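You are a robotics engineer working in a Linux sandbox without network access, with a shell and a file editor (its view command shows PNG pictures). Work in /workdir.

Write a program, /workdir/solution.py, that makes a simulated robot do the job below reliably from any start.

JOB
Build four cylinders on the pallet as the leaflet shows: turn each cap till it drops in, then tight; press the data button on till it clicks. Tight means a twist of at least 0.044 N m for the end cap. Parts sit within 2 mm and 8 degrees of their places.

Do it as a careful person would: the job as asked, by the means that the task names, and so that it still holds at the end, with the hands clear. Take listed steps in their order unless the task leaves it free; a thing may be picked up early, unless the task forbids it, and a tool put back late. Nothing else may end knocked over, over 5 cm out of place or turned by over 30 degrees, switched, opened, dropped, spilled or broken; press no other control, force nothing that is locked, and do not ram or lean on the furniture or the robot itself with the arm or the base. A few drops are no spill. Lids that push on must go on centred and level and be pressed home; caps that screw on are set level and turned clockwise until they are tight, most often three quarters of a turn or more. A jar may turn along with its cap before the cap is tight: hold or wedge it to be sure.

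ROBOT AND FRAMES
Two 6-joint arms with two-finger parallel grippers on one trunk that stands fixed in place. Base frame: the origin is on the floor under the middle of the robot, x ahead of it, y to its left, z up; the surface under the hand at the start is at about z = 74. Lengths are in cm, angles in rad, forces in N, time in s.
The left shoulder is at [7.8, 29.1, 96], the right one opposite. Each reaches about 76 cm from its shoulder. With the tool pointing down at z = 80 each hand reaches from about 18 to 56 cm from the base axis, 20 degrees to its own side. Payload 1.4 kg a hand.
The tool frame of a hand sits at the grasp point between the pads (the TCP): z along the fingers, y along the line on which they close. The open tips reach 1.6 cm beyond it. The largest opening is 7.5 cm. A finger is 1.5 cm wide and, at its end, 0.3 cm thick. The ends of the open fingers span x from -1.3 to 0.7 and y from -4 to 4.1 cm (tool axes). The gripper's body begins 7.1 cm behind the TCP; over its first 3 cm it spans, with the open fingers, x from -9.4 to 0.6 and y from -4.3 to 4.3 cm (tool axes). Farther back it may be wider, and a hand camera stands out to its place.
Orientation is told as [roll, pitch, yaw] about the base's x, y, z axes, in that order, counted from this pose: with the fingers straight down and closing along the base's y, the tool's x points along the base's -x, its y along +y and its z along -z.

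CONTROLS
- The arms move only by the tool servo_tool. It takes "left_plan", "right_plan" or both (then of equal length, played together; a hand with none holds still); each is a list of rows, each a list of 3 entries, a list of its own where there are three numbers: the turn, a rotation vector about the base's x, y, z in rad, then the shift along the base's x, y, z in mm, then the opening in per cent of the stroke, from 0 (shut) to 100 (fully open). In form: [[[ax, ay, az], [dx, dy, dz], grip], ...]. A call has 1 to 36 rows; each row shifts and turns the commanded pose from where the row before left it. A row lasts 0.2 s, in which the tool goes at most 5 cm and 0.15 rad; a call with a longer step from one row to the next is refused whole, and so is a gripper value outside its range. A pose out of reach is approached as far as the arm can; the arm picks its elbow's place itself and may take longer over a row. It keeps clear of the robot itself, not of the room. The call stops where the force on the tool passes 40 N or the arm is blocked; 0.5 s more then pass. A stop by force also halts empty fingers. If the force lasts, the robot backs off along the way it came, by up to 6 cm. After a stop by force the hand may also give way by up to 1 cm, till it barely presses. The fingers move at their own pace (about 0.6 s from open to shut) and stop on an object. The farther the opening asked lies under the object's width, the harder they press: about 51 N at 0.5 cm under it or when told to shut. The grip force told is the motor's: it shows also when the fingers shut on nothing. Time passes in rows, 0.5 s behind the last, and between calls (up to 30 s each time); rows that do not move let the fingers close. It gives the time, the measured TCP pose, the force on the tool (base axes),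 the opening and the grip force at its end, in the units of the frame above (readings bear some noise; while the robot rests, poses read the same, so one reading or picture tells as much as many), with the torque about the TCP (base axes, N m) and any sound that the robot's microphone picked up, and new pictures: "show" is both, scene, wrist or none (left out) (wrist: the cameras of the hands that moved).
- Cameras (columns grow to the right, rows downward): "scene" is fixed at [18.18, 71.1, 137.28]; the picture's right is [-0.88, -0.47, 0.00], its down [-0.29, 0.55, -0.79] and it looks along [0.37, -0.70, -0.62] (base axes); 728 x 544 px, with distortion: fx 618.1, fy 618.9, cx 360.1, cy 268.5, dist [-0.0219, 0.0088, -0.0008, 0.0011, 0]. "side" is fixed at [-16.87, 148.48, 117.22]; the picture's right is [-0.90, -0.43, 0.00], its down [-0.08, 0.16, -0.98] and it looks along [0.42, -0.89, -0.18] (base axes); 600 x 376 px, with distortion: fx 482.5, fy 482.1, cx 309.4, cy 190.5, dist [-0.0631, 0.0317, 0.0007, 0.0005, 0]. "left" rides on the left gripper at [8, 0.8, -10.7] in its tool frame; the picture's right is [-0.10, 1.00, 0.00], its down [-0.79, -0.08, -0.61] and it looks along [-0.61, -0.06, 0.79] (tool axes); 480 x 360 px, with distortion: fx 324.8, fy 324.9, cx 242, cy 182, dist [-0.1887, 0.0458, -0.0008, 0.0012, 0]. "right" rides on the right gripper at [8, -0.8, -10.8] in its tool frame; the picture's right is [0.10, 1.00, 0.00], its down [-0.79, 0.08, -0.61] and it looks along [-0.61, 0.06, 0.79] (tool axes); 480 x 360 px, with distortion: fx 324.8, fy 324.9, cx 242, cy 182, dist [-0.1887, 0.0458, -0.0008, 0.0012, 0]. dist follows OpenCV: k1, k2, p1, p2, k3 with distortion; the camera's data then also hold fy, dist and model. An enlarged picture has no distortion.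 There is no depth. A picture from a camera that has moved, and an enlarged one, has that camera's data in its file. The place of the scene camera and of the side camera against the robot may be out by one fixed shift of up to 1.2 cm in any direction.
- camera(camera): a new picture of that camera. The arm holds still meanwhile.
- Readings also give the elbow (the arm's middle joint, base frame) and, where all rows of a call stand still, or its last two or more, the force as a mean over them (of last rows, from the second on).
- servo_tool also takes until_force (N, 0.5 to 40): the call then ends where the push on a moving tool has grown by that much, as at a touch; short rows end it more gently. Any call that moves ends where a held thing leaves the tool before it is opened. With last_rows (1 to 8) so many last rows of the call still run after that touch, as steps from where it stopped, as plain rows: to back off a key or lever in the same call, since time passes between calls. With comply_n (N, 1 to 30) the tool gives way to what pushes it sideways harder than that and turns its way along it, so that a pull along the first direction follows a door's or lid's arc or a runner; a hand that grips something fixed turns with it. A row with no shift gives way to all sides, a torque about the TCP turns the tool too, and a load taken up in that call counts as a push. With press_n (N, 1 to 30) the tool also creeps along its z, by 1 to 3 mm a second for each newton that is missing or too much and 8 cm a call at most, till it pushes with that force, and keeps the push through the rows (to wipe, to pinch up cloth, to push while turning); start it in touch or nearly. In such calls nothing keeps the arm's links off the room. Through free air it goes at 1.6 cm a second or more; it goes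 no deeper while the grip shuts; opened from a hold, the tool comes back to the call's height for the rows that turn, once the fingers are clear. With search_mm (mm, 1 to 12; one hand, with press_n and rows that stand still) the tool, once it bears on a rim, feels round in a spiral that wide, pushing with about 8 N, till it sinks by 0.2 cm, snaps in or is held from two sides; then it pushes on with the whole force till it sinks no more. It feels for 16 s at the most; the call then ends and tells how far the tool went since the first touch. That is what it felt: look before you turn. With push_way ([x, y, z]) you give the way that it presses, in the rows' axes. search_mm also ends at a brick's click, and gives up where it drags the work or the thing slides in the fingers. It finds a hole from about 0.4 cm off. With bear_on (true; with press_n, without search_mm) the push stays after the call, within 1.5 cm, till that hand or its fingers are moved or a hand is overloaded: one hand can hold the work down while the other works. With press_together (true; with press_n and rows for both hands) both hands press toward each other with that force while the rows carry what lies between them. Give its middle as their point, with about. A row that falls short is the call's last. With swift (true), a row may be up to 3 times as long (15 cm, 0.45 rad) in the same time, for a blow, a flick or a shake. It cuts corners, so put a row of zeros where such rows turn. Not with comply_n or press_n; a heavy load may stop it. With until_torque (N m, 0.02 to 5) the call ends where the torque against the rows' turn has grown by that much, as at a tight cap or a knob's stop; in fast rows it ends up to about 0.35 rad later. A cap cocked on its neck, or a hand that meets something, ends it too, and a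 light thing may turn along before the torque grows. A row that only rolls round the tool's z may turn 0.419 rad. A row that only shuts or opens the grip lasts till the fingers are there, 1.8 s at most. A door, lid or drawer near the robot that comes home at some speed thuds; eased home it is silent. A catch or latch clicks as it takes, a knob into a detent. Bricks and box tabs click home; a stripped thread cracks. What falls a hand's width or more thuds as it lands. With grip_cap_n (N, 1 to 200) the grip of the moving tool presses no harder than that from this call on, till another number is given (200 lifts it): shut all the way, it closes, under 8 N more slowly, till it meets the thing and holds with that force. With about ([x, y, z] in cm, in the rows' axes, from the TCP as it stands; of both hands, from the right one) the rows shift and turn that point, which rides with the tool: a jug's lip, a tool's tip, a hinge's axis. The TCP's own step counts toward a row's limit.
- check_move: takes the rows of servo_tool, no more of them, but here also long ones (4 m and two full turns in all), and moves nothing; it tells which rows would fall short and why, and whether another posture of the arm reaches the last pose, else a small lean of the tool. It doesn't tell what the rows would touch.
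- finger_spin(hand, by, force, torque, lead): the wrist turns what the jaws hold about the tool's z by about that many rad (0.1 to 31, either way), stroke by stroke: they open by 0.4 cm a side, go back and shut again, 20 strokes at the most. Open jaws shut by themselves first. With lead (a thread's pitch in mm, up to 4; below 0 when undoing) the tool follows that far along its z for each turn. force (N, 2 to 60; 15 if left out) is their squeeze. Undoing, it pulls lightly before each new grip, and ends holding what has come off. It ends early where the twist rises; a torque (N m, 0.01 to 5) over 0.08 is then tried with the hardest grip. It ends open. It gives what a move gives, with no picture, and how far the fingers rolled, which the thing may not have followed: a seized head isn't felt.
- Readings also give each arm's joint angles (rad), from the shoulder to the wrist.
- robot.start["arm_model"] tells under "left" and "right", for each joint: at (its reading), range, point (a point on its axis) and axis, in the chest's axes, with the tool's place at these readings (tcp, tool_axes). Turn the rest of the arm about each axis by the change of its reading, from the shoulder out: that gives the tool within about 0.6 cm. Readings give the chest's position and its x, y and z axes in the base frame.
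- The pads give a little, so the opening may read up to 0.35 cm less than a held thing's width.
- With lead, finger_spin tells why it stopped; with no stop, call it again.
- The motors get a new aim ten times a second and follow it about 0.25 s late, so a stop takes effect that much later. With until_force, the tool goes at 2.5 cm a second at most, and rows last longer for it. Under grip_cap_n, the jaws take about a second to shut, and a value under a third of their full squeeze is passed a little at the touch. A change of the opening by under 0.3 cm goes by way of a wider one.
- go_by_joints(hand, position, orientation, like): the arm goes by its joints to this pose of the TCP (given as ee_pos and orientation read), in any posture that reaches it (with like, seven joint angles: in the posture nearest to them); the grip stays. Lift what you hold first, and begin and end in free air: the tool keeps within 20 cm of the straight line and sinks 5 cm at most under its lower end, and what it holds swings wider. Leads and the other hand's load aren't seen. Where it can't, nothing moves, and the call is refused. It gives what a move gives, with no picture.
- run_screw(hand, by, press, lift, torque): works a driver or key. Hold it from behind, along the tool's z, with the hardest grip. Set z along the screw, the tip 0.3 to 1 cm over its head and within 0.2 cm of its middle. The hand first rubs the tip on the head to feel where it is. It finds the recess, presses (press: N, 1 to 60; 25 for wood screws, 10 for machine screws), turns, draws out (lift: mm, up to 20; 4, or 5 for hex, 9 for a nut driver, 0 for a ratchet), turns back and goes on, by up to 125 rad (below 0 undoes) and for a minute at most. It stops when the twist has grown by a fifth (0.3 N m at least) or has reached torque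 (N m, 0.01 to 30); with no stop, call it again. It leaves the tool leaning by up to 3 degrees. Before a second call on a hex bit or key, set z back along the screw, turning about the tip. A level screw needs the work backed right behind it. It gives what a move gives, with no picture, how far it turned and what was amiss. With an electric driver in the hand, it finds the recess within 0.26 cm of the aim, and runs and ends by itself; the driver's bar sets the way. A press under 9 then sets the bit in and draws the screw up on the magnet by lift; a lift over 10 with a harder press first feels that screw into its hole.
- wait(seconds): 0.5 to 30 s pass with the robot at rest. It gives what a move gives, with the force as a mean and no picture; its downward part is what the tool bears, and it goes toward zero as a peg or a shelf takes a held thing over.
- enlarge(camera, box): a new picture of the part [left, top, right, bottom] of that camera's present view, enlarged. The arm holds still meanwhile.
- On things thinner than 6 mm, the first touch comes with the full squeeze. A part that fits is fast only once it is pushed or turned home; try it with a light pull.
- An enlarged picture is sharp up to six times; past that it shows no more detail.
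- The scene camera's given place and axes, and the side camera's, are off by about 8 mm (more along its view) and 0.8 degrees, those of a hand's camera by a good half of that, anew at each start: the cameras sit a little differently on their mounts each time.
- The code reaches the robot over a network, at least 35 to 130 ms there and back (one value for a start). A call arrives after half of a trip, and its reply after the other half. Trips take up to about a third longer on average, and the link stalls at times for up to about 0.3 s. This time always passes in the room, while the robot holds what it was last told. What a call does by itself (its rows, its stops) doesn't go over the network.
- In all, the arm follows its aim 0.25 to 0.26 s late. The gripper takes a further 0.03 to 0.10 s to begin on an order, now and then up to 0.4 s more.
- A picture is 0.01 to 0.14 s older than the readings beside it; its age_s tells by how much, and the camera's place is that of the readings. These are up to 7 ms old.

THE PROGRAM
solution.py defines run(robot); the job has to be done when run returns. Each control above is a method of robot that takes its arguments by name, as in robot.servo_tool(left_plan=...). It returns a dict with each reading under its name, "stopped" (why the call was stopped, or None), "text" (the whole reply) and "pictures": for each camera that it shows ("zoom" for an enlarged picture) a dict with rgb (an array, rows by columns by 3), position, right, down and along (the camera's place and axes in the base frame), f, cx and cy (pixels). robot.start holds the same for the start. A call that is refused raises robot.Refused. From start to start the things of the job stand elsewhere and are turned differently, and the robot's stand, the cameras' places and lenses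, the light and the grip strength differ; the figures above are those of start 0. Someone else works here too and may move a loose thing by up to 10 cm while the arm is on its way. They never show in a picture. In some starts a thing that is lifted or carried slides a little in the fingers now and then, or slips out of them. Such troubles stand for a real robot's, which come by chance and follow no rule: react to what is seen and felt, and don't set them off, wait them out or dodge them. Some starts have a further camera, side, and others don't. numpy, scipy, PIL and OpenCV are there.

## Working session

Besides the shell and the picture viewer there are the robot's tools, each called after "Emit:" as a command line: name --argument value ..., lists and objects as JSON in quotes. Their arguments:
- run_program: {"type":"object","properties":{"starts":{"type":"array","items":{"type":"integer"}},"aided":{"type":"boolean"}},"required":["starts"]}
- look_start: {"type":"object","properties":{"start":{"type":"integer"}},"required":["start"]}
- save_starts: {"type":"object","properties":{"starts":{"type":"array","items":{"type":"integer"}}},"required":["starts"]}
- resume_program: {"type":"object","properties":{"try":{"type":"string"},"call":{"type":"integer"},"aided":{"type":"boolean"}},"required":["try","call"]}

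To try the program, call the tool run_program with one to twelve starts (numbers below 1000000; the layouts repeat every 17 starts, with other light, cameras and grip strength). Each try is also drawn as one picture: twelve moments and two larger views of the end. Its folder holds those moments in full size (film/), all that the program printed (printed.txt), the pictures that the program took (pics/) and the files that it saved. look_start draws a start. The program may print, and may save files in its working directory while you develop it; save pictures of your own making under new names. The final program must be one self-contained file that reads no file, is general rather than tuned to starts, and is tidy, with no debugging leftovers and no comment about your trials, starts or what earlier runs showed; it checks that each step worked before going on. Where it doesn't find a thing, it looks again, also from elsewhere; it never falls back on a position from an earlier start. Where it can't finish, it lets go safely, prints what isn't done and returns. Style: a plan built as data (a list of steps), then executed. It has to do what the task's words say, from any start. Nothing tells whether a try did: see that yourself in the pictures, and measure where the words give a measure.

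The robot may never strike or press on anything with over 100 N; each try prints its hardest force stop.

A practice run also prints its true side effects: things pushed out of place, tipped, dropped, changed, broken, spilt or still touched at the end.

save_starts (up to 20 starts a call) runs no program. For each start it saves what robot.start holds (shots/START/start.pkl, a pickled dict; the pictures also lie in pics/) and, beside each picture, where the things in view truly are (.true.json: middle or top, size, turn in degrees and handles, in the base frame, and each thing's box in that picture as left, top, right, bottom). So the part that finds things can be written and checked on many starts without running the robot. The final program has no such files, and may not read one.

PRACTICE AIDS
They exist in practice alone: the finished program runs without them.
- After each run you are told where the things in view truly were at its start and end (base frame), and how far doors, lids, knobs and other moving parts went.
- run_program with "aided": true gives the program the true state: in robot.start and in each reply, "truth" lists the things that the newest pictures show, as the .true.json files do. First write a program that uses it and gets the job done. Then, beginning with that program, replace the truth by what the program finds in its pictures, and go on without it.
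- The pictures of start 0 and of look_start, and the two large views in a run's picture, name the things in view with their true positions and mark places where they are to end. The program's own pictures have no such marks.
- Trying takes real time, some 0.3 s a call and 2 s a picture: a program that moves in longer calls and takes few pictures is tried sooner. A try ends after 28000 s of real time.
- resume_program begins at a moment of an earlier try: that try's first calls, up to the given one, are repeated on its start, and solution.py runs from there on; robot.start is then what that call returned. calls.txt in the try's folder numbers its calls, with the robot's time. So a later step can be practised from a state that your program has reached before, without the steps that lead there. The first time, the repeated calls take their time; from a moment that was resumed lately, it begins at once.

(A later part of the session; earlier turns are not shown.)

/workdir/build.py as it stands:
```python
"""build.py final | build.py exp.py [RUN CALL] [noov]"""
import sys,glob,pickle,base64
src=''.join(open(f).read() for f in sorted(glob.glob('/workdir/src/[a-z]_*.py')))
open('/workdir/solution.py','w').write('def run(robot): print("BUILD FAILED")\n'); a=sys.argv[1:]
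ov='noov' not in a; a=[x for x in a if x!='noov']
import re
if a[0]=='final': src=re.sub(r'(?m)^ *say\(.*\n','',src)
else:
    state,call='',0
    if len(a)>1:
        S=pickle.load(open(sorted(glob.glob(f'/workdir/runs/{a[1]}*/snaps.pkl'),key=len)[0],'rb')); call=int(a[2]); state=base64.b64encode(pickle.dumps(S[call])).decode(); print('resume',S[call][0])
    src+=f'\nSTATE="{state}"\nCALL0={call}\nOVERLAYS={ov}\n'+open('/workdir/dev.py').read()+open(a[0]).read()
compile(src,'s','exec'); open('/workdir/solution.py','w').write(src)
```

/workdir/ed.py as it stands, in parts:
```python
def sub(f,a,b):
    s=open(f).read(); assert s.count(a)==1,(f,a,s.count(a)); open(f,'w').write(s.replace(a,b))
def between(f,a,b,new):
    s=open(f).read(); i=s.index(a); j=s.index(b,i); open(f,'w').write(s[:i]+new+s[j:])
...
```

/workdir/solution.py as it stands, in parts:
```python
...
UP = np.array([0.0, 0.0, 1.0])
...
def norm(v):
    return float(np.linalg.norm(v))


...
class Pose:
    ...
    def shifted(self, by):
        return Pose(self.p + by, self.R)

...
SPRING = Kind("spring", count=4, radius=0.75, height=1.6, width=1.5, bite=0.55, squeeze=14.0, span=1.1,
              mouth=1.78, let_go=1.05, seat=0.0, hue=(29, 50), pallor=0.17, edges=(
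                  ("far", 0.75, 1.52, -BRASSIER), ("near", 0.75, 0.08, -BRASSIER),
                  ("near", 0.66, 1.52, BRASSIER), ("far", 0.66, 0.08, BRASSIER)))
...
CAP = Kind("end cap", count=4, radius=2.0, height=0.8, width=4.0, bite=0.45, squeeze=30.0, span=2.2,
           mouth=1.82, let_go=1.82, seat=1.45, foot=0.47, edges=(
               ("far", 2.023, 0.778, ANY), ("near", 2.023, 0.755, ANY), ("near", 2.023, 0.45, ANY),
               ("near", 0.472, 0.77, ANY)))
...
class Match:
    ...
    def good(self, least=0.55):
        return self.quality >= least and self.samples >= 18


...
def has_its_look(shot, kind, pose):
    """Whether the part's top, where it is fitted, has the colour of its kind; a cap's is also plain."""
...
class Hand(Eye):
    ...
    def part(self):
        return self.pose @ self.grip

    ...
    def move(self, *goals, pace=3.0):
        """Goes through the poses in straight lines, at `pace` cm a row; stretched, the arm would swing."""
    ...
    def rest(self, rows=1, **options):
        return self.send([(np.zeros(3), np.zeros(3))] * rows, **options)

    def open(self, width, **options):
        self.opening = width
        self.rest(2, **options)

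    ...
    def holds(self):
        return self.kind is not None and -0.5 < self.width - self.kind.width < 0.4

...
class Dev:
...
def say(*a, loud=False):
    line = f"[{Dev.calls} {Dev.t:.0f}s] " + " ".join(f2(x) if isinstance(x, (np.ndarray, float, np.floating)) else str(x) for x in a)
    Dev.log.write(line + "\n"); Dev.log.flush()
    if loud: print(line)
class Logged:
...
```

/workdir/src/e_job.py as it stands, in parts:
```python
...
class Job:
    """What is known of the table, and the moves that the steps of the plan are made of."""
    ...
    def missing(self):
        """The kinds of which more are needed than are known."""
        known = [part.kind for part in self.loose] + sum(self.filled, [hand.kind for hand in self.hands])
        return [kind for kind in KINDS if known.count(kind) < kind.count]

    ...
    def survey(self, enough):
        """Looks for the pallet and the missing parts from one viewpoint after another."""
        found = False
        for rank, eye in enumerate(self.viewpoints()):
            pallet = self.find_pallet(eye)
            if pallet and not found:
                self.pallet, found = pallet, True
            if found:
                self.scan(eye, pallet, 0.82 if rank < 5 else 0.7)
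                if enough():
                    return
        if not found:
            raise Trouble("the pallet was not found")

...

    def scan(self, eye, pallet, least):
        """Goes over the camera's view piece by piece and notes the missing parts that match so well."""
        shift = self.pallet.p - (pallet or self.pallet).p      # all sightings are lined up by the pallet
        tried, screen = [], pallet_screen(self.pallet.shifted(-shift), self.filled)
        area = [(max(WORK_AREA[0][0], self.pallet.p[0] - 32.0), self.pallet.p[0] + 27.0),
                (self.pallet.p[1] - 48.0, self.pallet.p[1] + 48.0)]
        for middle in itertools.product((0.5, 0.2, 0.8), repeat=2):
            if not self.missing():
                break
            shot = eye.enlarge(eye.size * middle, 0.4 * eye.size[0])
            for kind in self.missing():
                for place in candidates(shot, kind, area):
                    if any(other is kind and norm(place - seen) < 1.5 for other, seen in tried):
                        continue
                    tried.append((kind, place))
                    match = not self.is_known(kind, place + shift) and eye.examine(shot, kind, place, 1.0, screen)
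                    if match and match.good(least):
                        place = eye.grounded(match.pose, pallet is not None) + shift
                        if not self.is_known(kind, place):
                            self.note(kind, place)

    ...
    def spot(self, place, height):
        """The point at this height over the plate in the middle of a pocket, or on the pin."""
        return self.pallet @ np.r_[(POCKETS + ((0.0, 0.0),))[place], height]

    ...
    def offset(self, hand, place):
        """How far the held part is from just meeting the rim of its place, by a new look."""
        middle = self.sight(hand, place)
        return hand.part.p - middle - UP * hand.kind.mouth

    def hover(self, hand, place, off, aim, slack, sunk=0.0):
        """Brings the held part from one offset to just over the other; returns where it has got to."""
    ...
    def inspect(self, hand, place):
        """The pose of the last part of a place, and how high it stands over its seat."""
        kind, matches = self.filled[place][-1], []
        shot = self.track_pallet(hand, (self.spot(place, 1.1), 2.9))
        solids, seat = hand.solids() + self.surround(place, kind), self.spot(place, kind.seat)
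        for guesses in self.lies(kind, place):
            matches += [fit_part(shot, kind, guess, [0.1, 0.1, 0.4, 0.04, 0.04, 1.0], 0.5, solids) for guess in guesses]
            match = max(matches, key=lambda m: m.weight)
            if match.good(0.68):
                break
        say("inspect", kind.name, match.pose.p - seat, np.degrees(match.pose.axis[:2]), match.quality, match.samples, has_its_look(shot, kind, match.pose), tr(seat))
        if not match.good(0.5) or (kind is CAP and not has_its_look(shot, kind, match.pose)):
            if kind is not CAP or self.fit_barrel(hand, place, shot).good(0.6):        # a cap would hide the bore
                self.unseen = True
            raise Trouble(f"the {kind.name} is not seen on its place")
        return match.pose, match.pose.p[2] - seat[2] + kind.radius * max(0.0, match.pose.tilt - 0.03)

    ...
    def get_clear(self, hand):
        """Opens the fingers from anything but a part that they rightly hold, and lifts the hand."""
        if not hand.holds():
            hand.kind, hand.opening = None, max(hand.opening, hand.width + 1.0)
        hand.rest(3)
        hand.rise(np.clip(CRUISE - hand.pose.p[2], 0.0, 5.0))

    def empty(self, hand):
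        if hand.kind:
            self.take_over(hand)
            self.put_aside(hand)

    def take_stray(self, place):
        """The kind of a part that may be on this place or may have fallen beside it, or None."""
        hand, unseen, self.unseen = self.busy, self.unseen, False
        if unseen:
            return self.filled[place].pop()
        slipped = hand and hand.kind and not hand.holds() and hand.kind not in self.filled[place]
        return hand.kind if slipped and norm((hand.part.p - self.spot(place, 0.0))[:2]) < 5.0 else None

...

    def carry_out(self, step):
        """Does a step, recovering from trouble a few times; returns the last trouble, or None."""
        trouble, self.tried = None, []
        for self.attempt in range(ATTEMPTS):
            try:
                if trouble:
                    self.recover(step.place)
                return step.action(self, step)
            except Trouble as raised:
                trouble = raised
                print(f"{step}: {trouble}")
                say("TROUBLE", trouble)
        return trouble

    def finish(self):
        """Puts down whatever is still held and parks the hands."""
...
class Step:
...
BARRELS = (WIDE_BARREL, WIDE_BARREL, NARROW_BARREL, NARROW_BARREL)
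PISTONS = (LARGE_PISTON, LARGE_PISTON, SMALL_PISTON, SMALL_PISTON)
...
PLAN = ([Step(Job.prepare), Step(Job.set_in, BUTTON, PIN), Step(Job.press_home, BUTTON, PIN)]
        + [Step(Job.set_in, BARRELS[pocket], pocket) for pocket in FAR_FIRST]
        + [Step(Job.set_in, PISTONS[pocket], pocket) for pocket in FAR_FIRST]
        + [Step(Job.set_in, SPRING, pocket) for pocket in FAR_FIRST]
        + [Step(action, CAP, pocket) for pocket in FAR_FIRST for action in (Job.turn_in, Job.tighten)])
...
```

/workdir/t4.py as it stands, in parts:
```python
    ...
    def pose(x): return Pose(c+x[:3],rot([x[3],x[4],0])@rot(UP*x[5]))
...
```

```bash
cd /workdir && python3 - <<'E'
exec(open('ed.py').read())
between(J,'    def take_stray(self, place):','    def carry_out(self, step):','''    def slipped_over(self, hand, place):
        """Whether the hand's part has left the fingers where it may have landed on its place."""
        return (hand.kind is not None and not hand.holds() and hand.kind not in self.filled[place]
                and norm((hand.part.p - self.spot(place, 0.0))[:2]) < 3.0)

    def recover(self, place):
        """After trouble at a place: gets the working hand clear and empty, and looks the table over again."""
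        if self.busy:
            if self.slipped_over(self.busy, place):        # the step will look for it there first
                self.filled[place].append(self.busy.kind)
            self.get_clear(self.busy)
        kind, self.unseen = self.filled[place].pop() if self.unseen else None, False
        try:
            self.survey(lambda: not self.missing())
        finally:
            if kind in self.missing():         # as it has not turned up on the table, it is there after all
                self.filled[place].append(kind)
        for hand in self.hands:
            self.empty(hand)

''')
sub(J,'''        if not match.good(0.5) or (kind is CAP and not has_its_look(shot, kind, match.pose)):
''','''        height = match.pose.p[2] - seat[2]
        if kind in PISTONS:                    # an empty bore looks a little like one with a piston in it
            shows = match.good(0.75 if height < 1.5 else 0.5)
        else:
            shows = match.good(0.5) and (kind is SPRING or has_its_look(shot, kind, match.pose))
        if not shows:
''')
sub(J,'return match.pose, match.pose.p[2] - seat[2] + kind.radius','return match.pose, height + kind.radius')
sub(J,'''self.scan(eye, pallet, 0.82 if rank < 5 else 0.7)''','''self.scan(eye, pallet, lenient=rank >= 5)''')
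sub(J,'''    def scan(self, eye, pallet, least):
        """Goes over the camera's view piece by piece and notes the missing parts that match so well."""''','''    def scan(self, eye, pallet, lenient):
        """Goes over the camera's view piece by piece and notes the missing parts that it shows.

        If lenient it takes poorer matches too, but not far behind the pallet, among the leaflet's drawings.
        """''')
sub(J,'''if match and match.good(least):
                        place = eye''','''if match and match.good(0.7 if lenient and (place + shift - self.pallet.p)[0] < 20.0 else 0.82):
                        place = eye''')
E
diff src/e_job.py src_054/e_job.py
cat > x.py <<'E'
def run(robot):
    robot=Logged(robot); Dev.most=520; Dev.longest=400
    job=Job(robot); left=[1,1]
    lay=Job.lay_cap; tryin=Job.try_in
    def drop(hand, width):
        hand.opening=hand.kind.width+0.6; hand.rest(3)
        hand.move(hand.pose.shifted(UP*1.6), pace=0.8); hand.opening=width; hand.rest(3)
    def slip(self, hand, place):
        if left[0]:
            left[0]-=1
            say('INJECT slip at', self.hover(hand, place, self.offset(hand, place), np.zeros(3), 0.1), loud=True)
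            drop(hand, CAP.width-0.6)
        return lay(self, hand, place)
    def slip2(self, hand, place):
        if left[1] and hand.kind is SPRING:
            left[1]-=1
            say('INJECT slip at', self.hover(hand, place, self.offset(hand, place), np.zeros(3), 0.1), loud=True)
            drop(hand, 0.0)
        return tryin(self, hand, place)
    Job.lay_cap=slip; Job.try_in=slip2
    try:
        for step in [PLAN[0], Step(Job.set_in, BARRELS[0], 0), Step(Job.set_in, PISTONS[0], 0), Step(Job.set_in, SPRING, 0), Step(Job.turn_in, CAP, 0)]:
            say('STEP', step, loud=True)
            t=job.carry_out(step)
            if t: say('GAVE UP', step, t, loud=True); break
        job.finish()
        say('filled', [[k.name for k in f] for f in job.filled], 'loose caps', sum(p.kind is CAP for p in job.loose), loud=True)
    except Watchdog: say('watchdog', loud=True)
    finally: say('real',time.monotonic()-Dev.began,loud=True)
E
python3 build.py x.py noov && python3 -c "import ast;ast.parse(open('solution.py').read())"
```

```text
30c30
<         self.unseen = False                            # whether the last part did not show on its place
---
>         self.unseen = None                             # a place on which its last part did not show
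64c64
<                 self.scan(eye, pallet, lenient=rank >= 5)
---
>                 self.scan(eye, pallet, 0.82 if rank < 5 else 0.7)
82,86c82,83
<     def scan(self, eye, pallet, lenient):
<         """Goes over the camera's view piece by piece and notes the missing parts that it shows.
< 
<         If lenient it takes poorer matches too, but not far behind the pallet, among the leaflet's drawings.
<         """
---
>     def scan(self, eye, pallet, least):
>         """Goes over the camera's view piece by piece and notes the missing parts that match so well."""
101c98
<                     if match and match.good(0.7 if lenient and (place + shift - self.pallet.p)[0] < 20.0 else 0.82):
---
>                     if match and match.good(least):
372,377c369
<         height = match.pose.p[2] - seat[2]
<         if kind in PISTONS:                    # an empty bore looks a little like one with a piston in it
<             shows = match.good(0.75 if height < 1.5 else 0.5)
<         else:
<             shows = match.good(0.5) and (kind is SPRING or has_its_look(shot, kind, match.pose))
<         if not shows:
---
>         if not match.good(0.5) or (kind is CAP and not has_its_look(shot, kind, match.pose)):
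379c371
<                 self.unseen = True
---
>                 self.unseen = place
381c373
<         return match.pose, height + kind.radius * max(0.0, match.pose.tilt - 0.03)
---
>         return match.pose, match.pose.p[2] - seat[2] + kind.radius * max(0.0, match.pose.tilt - 0.03)
592,598c584,585
<     def slipped_over(self, hand, place):
<         """Whether the hand's part has left the fingers where it may have landed on its place."""
<         return (hand.kind is not None and not hand.holds() and hand.kind not in self.filled[place]
<                 and norm((hand.part.p - self.spot(place, 0.0))[:2]) < 3.0)
< 
<     def recover(self, place):
<         """After trouble at a place: gets the working hand clear and empty, and looks the table over again."""
---
>     def recover(self):
>         """After trouble: gets the working hand clear and empty, and looks the table over again."""
600,601d586
<             if self.slipped_over(self.busy, place):        # the step will look for it there first
<                 self.filled[place].append(self.busy.kind)
603c588,589
<         kind, self.unseen = self.filled[place].pop() if self.unseen else None, False
---
>         place, self.unseen = self.unseen, None
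>         kind = None if place is None else self.filled[place].pop()
618c604
<                     self.recover(step.place)
---
>                     self.recover()
```

Emit:
run_program --starts '[151,146,143]' --aided true

```text
start 151: the program ran to its end; ended at 260 s after 308 calls; force stops 0; side effects: wj cap is still touched; picture: runs/056_start151/film.png
truly, at the start (base frame, cm): workpiece pallet middle [40.3, 4.1, 76.4], turned -88.0 degrees; wide-bore barrel middle [48.8, 17.6, 75.2], turned 95.0 degrees; large piston middle [38.8, 16.5, 75.1], turned 76.0 degrees; coil spring middle [25.3, -7.9, 74.8], turned 11.0 degrees; narrow-bore barrel middle [33.8, 25.8, 75.2], turned 60.0 degrees; small piston middle [21.3, 21.1, 75.1], turned -11.0 degrees; coil spring middle [21.7, -8.7, 74.8], turned -3.0 degrees; wide-bore barrel middle [26.0, 11.9, 75.2], turned 117.0 degrees; large piston middle [41.0, 33.9, 75.1], turned 158.0 degrees; coil spring middle [46.4, -17.9, 74.8], turned 170.0 degrees; narrow-bore barrel middle [30.5, 34.3, 75.2], turned -83.0 degrees; small piston middle [18.3, 29.7, 75.1], turned -129.0 degrees; coil spring middle [31.3, -8.1, 74.8], turned 72.0 degrees; end cap middle [28.8, -14.7, 74.4], turned 64.0 degrees; end cap middle [22.4, 3.0, 74.4], turned 17.0 degrees; end cap middle [51.1, -7.6, 74.4], turned 89.0 degrees
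truly, at the end (base frame, cm): workpiece pallet middle [40.3, 4.1, 76.4], turned -88.0 degrees; wide-bore barrel middle [46.0, 0.9, 78.7], turned 61.0 degrees; large piston middle [46.0, 1.0, 78.8], turned 66.0 degrees; coil spring middle [25.3, -7.9, 74.8], turned 11.0 degrees; narrow-bore barrel middle [33.8, 25.8, 75.2], turned 60.0 degrees; small piston middle [21.3, 21.1, 75.1], turned -11.0 degrees; coil spring middle [21.7, -8.7, 74.8], turned -3.0 degrees; wide-bore barrel middle [26.0, 11.9, 75.2], turned 117.0 degrees; large piston middle [41.0, 33.9, 75.1], turned 158.0 degrees; coil spring middle [46.1, 1.1, 79.0], turned -154.0 degrees; narrow-bore barrel middle [30.5, 34.3, 75.2], turned -83.0 degrees; small piston middle [18.3, 29.7, 75.1], turned -129.0 degrees; coil spring middle [31.3, -8.1, 74.8], turned 72.0 degrees; end cap middle [28.8, -14.7, 74.4], turned 64.0 degrees; end cap middle [22.4, 3.0, 74.4], turned 17.0 degrees; end cap middle [46.0, 1.1, 80.9], turned 143.0 degrees
[0 0s] STEP find the pallet and the parts
[113 51s] STEP wide-bore barrel at pocket 1
[146 88s] STEP large piston at pocket 1
[216 143s] STEP spring at pocket 1
[235 174s] INJECT slip at [-0.08,0.04,0.39]
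spring at pocket 1: the spring is not in the fingers
[249 191s] STEP end cap at pocket 1
[271 218s] INJECT slip at [-0.03,0.1,0.52]
end cap at pocket 1: the end cap is not in the fingers
[308 260s] watchdog
[308 260s] real 400.2

start 146: the program ran to its end; ended at 261 s after 290 calls; force stops 0; side effects: wj cap is still touched; picture: runs/056_start146/film.png
truly, at the start (base frame, cm): workpiece pallet middle [38.5, -1.0, 76.4], turned -171.0 degrees; wide-bore barrel middle [27.2, 20.6, 75.2], turned 83.0 degrees; large piston middle [26.9, 3.5, 75.1], turned -82.0 degrees; coil spring middle [33.3, 21.9, 74.8], turned -148.0 degrees; narrow-bore barrel middle [55.7, 32.5, 75.2], turned -136.0 degrees; small piston middle [27.4, 27.2, 75.1], turned -106.0 degrees; coil spring middle [38.9, -20.7, 74.8], turned 157.0 degrees; wide-bore barrel middle [38.5, 23.5, 75.2], turned 92.0 degrees; large piston middle [59.6, 24.6, 75.1], turned 85.0 degrees; coil spring middle [22.0, -3.1, 74.8], turned -136.0 degrees; narrow-bore barrel middle [46.0, 20.1, 75.2], turned 87.0 degrees; small piston middle [29.3, 37.6, 75.1], turned 67.0 degrees; coil spring middle [18.9, 1.0, 74.8], turned 156.0 degrees; end cap middle [43.4, -33.2, 74.4], turned 91.0 degrees; end cap middle [51.7, -21.4, 74.4], turned -100.0 degrees; end cap middle [49.9, 2.9, 74.4], turned -15.0 degrees
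truly, at the end (base frame, cm): workpiece pallet middle [38.5, -1.0, 76.4], turned -171.0 degrees; wide-bore barrel middle [40.8, 5.0, 78.7], turned 86.0 degrees; large piston middle [26.9, 3.5, 75.1], turned -82.0 degrees; coil spring middle [40.9, 5.0, 79.0], turned -164.0 degrees; narrow-bore barrel middle [55.7, 32.5, 75.2], turned -136.0 degrees; small piston middle [27.4, 27.2, 75.1], turned -106.0 degrees; coil spring middle [38.9, -20.7, 74.8], turned 157.0 degrees; wide-bore barrel middle [38.5, 23.5, 75.2], turned 92.0 degrees; large piston middle [40.8, 5.1, 78.8], turned 59.0 degrees; coil spring middle [22.0, -3.1, 74.8], turned -136.0 degrees; narrow-bore barrel middle [46.0, 20.1, 75.2], turned 87.0 degrees; small piston middle [29.3, 37.6, 75.1], turned 67.0 degrees; coil spring middle [18.9, 1.0, 74.8], turned 156.0 degrees; end cap middle [43.4, -33.2, 74.4], turned 91.0 degrees; end cap middle [51.7, -21.4, 74.4], turned -100.0 degrees; end cap middle [40.9, 5.0, 80.4], turned 39.0 degrees
[0 0s] STEP find the pallet and the parts
[108 56s] STEP wide-bore barrel at pocket 1
[142 95s] STEP large piston at pocket 1
[183 136s] STEP spring at pocket 1
[207 168s] INJECT slip at [0.04,-0.04,0.45]
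spring at pocket 1: the spring is not in the fingers
[221 186s] STEP end cap at pocket 1
[241 213s] INJECT slip at [0.02,-0.04,0.71]
end cap at pocket 1: the end cap is not in the fingers
[290 261s] watchdog
[290 261s] real 402.93

start 143: the program ran to its end; ended at 244 s after 266 calls; force stops 0; side effects: none; picture: runs/056_start143/film.png
truly, at the start (base frame, cm): workpiece pallet middle [44.4, 13.4, 76.4], turned 173.0 degrees; wide-bore barrel middle [29.4, 18.8, 75.2], turned 148.0 degrees; large piston middle [49.2, 39.4, 75.1], turned 54.0 degrees; coil spring middle [38.3, -20.0, 74.8], turned 38.0 degrees; narrow-bore barrel middle [20.8, 15.0, 75.2], turned 49.0 degrees; small piston middle [25.1, 30.1, 75.1], turned -83.0 degrees; coil spring middle [36.3, -15.0, 74.8], turned -1.0 degrees; wide-bore barrel middle [47.3, 28.3, 75.2], turned 64.0 degrees; large piston middle [28.5, 13.5, 75.1], turned -178.0 degrees; coil spring middle [43.2, -3.8, 74.8], turned -101.0 degrees; narrow-bore barrel middle [26.3, 36.6, 75.2], turned 137.0 degrees; small piston middle [29.0, 3.8, 75.1], turned -91.0 degrees; coil spring middle [40.1, -14.5, 74.8], turned -110.0 degrees; end cap middle [24.9, -1.4, 74.4], turned 22.0 degrees; end cap middle [23.3, -13.4, 74.4], turned 86.0 degrees; end cap middle [20.2, 7.9, 74.4], turned -117.0 degrees
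truly, at the end (base frame, cm): workpiece pallet middle [44.4, 13.4, 76.4], turned 173.0 degrees; wide-bore barrel middle [48.5, 18.4, 78.7], turned -171.0 degrees; large piston middle [49.2, 39.4, 75.1], turned 54.0 degrees; coil spring middle [38.3, -20.0, 74.8], turned 38.0 degrees; narrow-bore barrel middle [20.8, 15.0, 75.2], turned 49.0 degrees; small piston middle [25.1, 30.1, 75.1], turned -83.0 degrees; coil spring middle [48.5, 18.3, 79.0], turned 24.0 degrees; wide-bore barrel middle [47.3, 28.3, 75.2], turned 64.0 degrees; large piston middle [48.5, 18.4, 78.8], turned -153.0 degrees; coil spring middle [43.2, -3.8, 74.8], turned -101.0 degrees; narrow-bore barrel middle [26.3, 36.6, 75.2], turned 137.0 degrees; small piston middle [29.0, 3.8, 75.1], turned -91.0 degrees; coil spring middle [40.1, -14.5, 74.8], turned -110.0 degrees; end cap middle [48.5, 18.4, 80.0], turned 109.0 degrees; end cap middle [23.3, -13.4, 74.4], turned 86.0 degrees; end cap middle [20.2, 7.9, 74.4], turned -117.0 degrees
[0 0s] STEP find the pallet and the parts
[85 48s] STEP wide-bore barrel at pocket 1
[113 80s] STEP large piston at pocket 1
[189 141s] STEP spring at pocket 1
[210 170s] INJECT slip at [0.03,-0.04,0.45]
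spring at pocket 1: the spring is not in the fingers
[224 187s] STEP end cap at pocket 1
[245 215s] INJECT slip at [0.02,0.02,0.46]
end cap at pocket 1: the end cap is not in the fingers
[266 244s] filled [['wide-bore barrel', 'large piston', 'spring', 'end cap'], [], [], [], []] loose caps 3
[266 244s] real 362.53
```

```bash
cd /workdir && for n in 151 146; do grep -E "TROUBLE|inspect (end|spring)|laid|lifted" runs/056_start$n/log.txt | cut -c1-130; done; python3 build.py final && python3 -c "import solution; print(len(open('solution.py').read().splitlines()))"; grep -n "say(\|truth\|pickle\|Dev\b" solution.py; cp solution.py solution_057_final.py; rm -rf src_057; cp -r src src_057; awk '{ if (length($0)>120) print FILENAME": "FNR": "length($0) }' solution.py; ls -l --time-style=full-iso runs/054_*/printed.txt runs/054_*/solution.py runs/050_*/printed.txt | awk '{print $7,$9}' | cut -c1-8,19- | sort | tr '\n' ';'; nproc
```

```text
[240 178s] TROUBLE the spring is not in the fingers
[249 191s] inspect spring [-0.1,0.13,0.28] [-0.8,0.64] 0.96 74 True barrel 46.0,0.9 z78.7 y61 t0
[276 224s] TROUBLE the end cap is not in the fingers
[285 238s] inspect end cap [0.02,0.06,0.37] [0.27,-0.27] 0.98 81 True barrel 46.0,0.9 z78.7 y61 t0 cap 46.0,1.0 z80.4 y173 t0
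[291 248s] lifted 3.9 barrel 46.0,0.9 z78.7 y61 t0 cap 45.9,0.9 z80.8 y172 t0
[212 173s] TROUBLE the spring is not in the fingers
[221 186s] inspect spring [-0.04,0.24,0.51] [0.93,-0.4] 0.9 102 True barrel 40.8,5.0 z78.7 y86 t0
[246 218s] TROUBLE the end cap is not in the fingers
[255 230s] inspect end cap [-0.07,-0.03,0.34] [0.06,0.49] 0.96 80 True barrel 40.8,5.0 z78.7 y86 t0 cap 40.7,5.0 z80.4 y69 t0
[259 236s] lifted 3.85 barrel 40.8,5.0 z78.7 y86 t0 cap 40.6,5.2 z80.8 y69 t1
[286 257s] laid barrel 40.8,5.0 z78.7 y86 t0 cap 40.9,5.1 z80.4 y39 t0
[288 257s] inspect end cap [0.04,0.09,0.35] [0.1,0.0] 0.96 80 True barrel 40.8,5.0 z78.7 y86 t0 cap 40.9,5.1 z80.4 y39 t0
1993
12:02:56 runs/050_start125/printed.txt;12:02:58 runs/050_start132/printed.txt;12:03:21 runs/050_start130/printed.txt;12:03:45 runs/050_start128/printed.txt;12:03:46 runs/050_start127/printed.txt;12:11:04 runs/050_start133/printed.txt;12:17:50 runs/050_start126/printed.txt;12:18:49 runs/050_start124/printed.txt;12:20:04 runs/050_start131/printed.txt;12:20:17 runs/050_start134/printed.txt;12:21:02 runs/050_start135/printed.txt;12:29:42 runs/050_start129/printed.txt;13:19:02 runs/054_start140/solution.py;13:19:04 runs/054_start143/solution.py;13:19:05 runs/054_start141/printed.txt;13:19:05 runs/054_start141/solution.py;13:19:05 runs/054_start144/solution.py;13:19:28 runs/054_start145/printed.txt;13:19:28 runs/054_start145/solution.py;13:19:30 runs/054_start142/printed.txt;13:19:30 runs/054_start142/solution.py;13:19:30 runs/054_start150/printed.txt;13:19:30 runs/054_start150/solution.py;13:19:32 runs/054_start148/printed.txt;13:19:32 runs/054_start148/solution.py;13:19:56 runs/054_start146/printed.txt;13:19:56 runs/054_start146/solution.py;13:19:59 runs/054_start149/printed.txt;13:19:59 runs/054_start149/solution.py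;13:20:00 runs/054_start151/solution.py;13:20:01 runs/054_start147/printed.txt;13:20:01 runs/054_start147/solution.py;13:23:56 runs/054_start140/printed.txt;13:28:04 runs/054_start143/printed.txt;13:29:37 runs/054_start144/printed.txt;14:10:42 runs/054_start151/printed.txt;2
```

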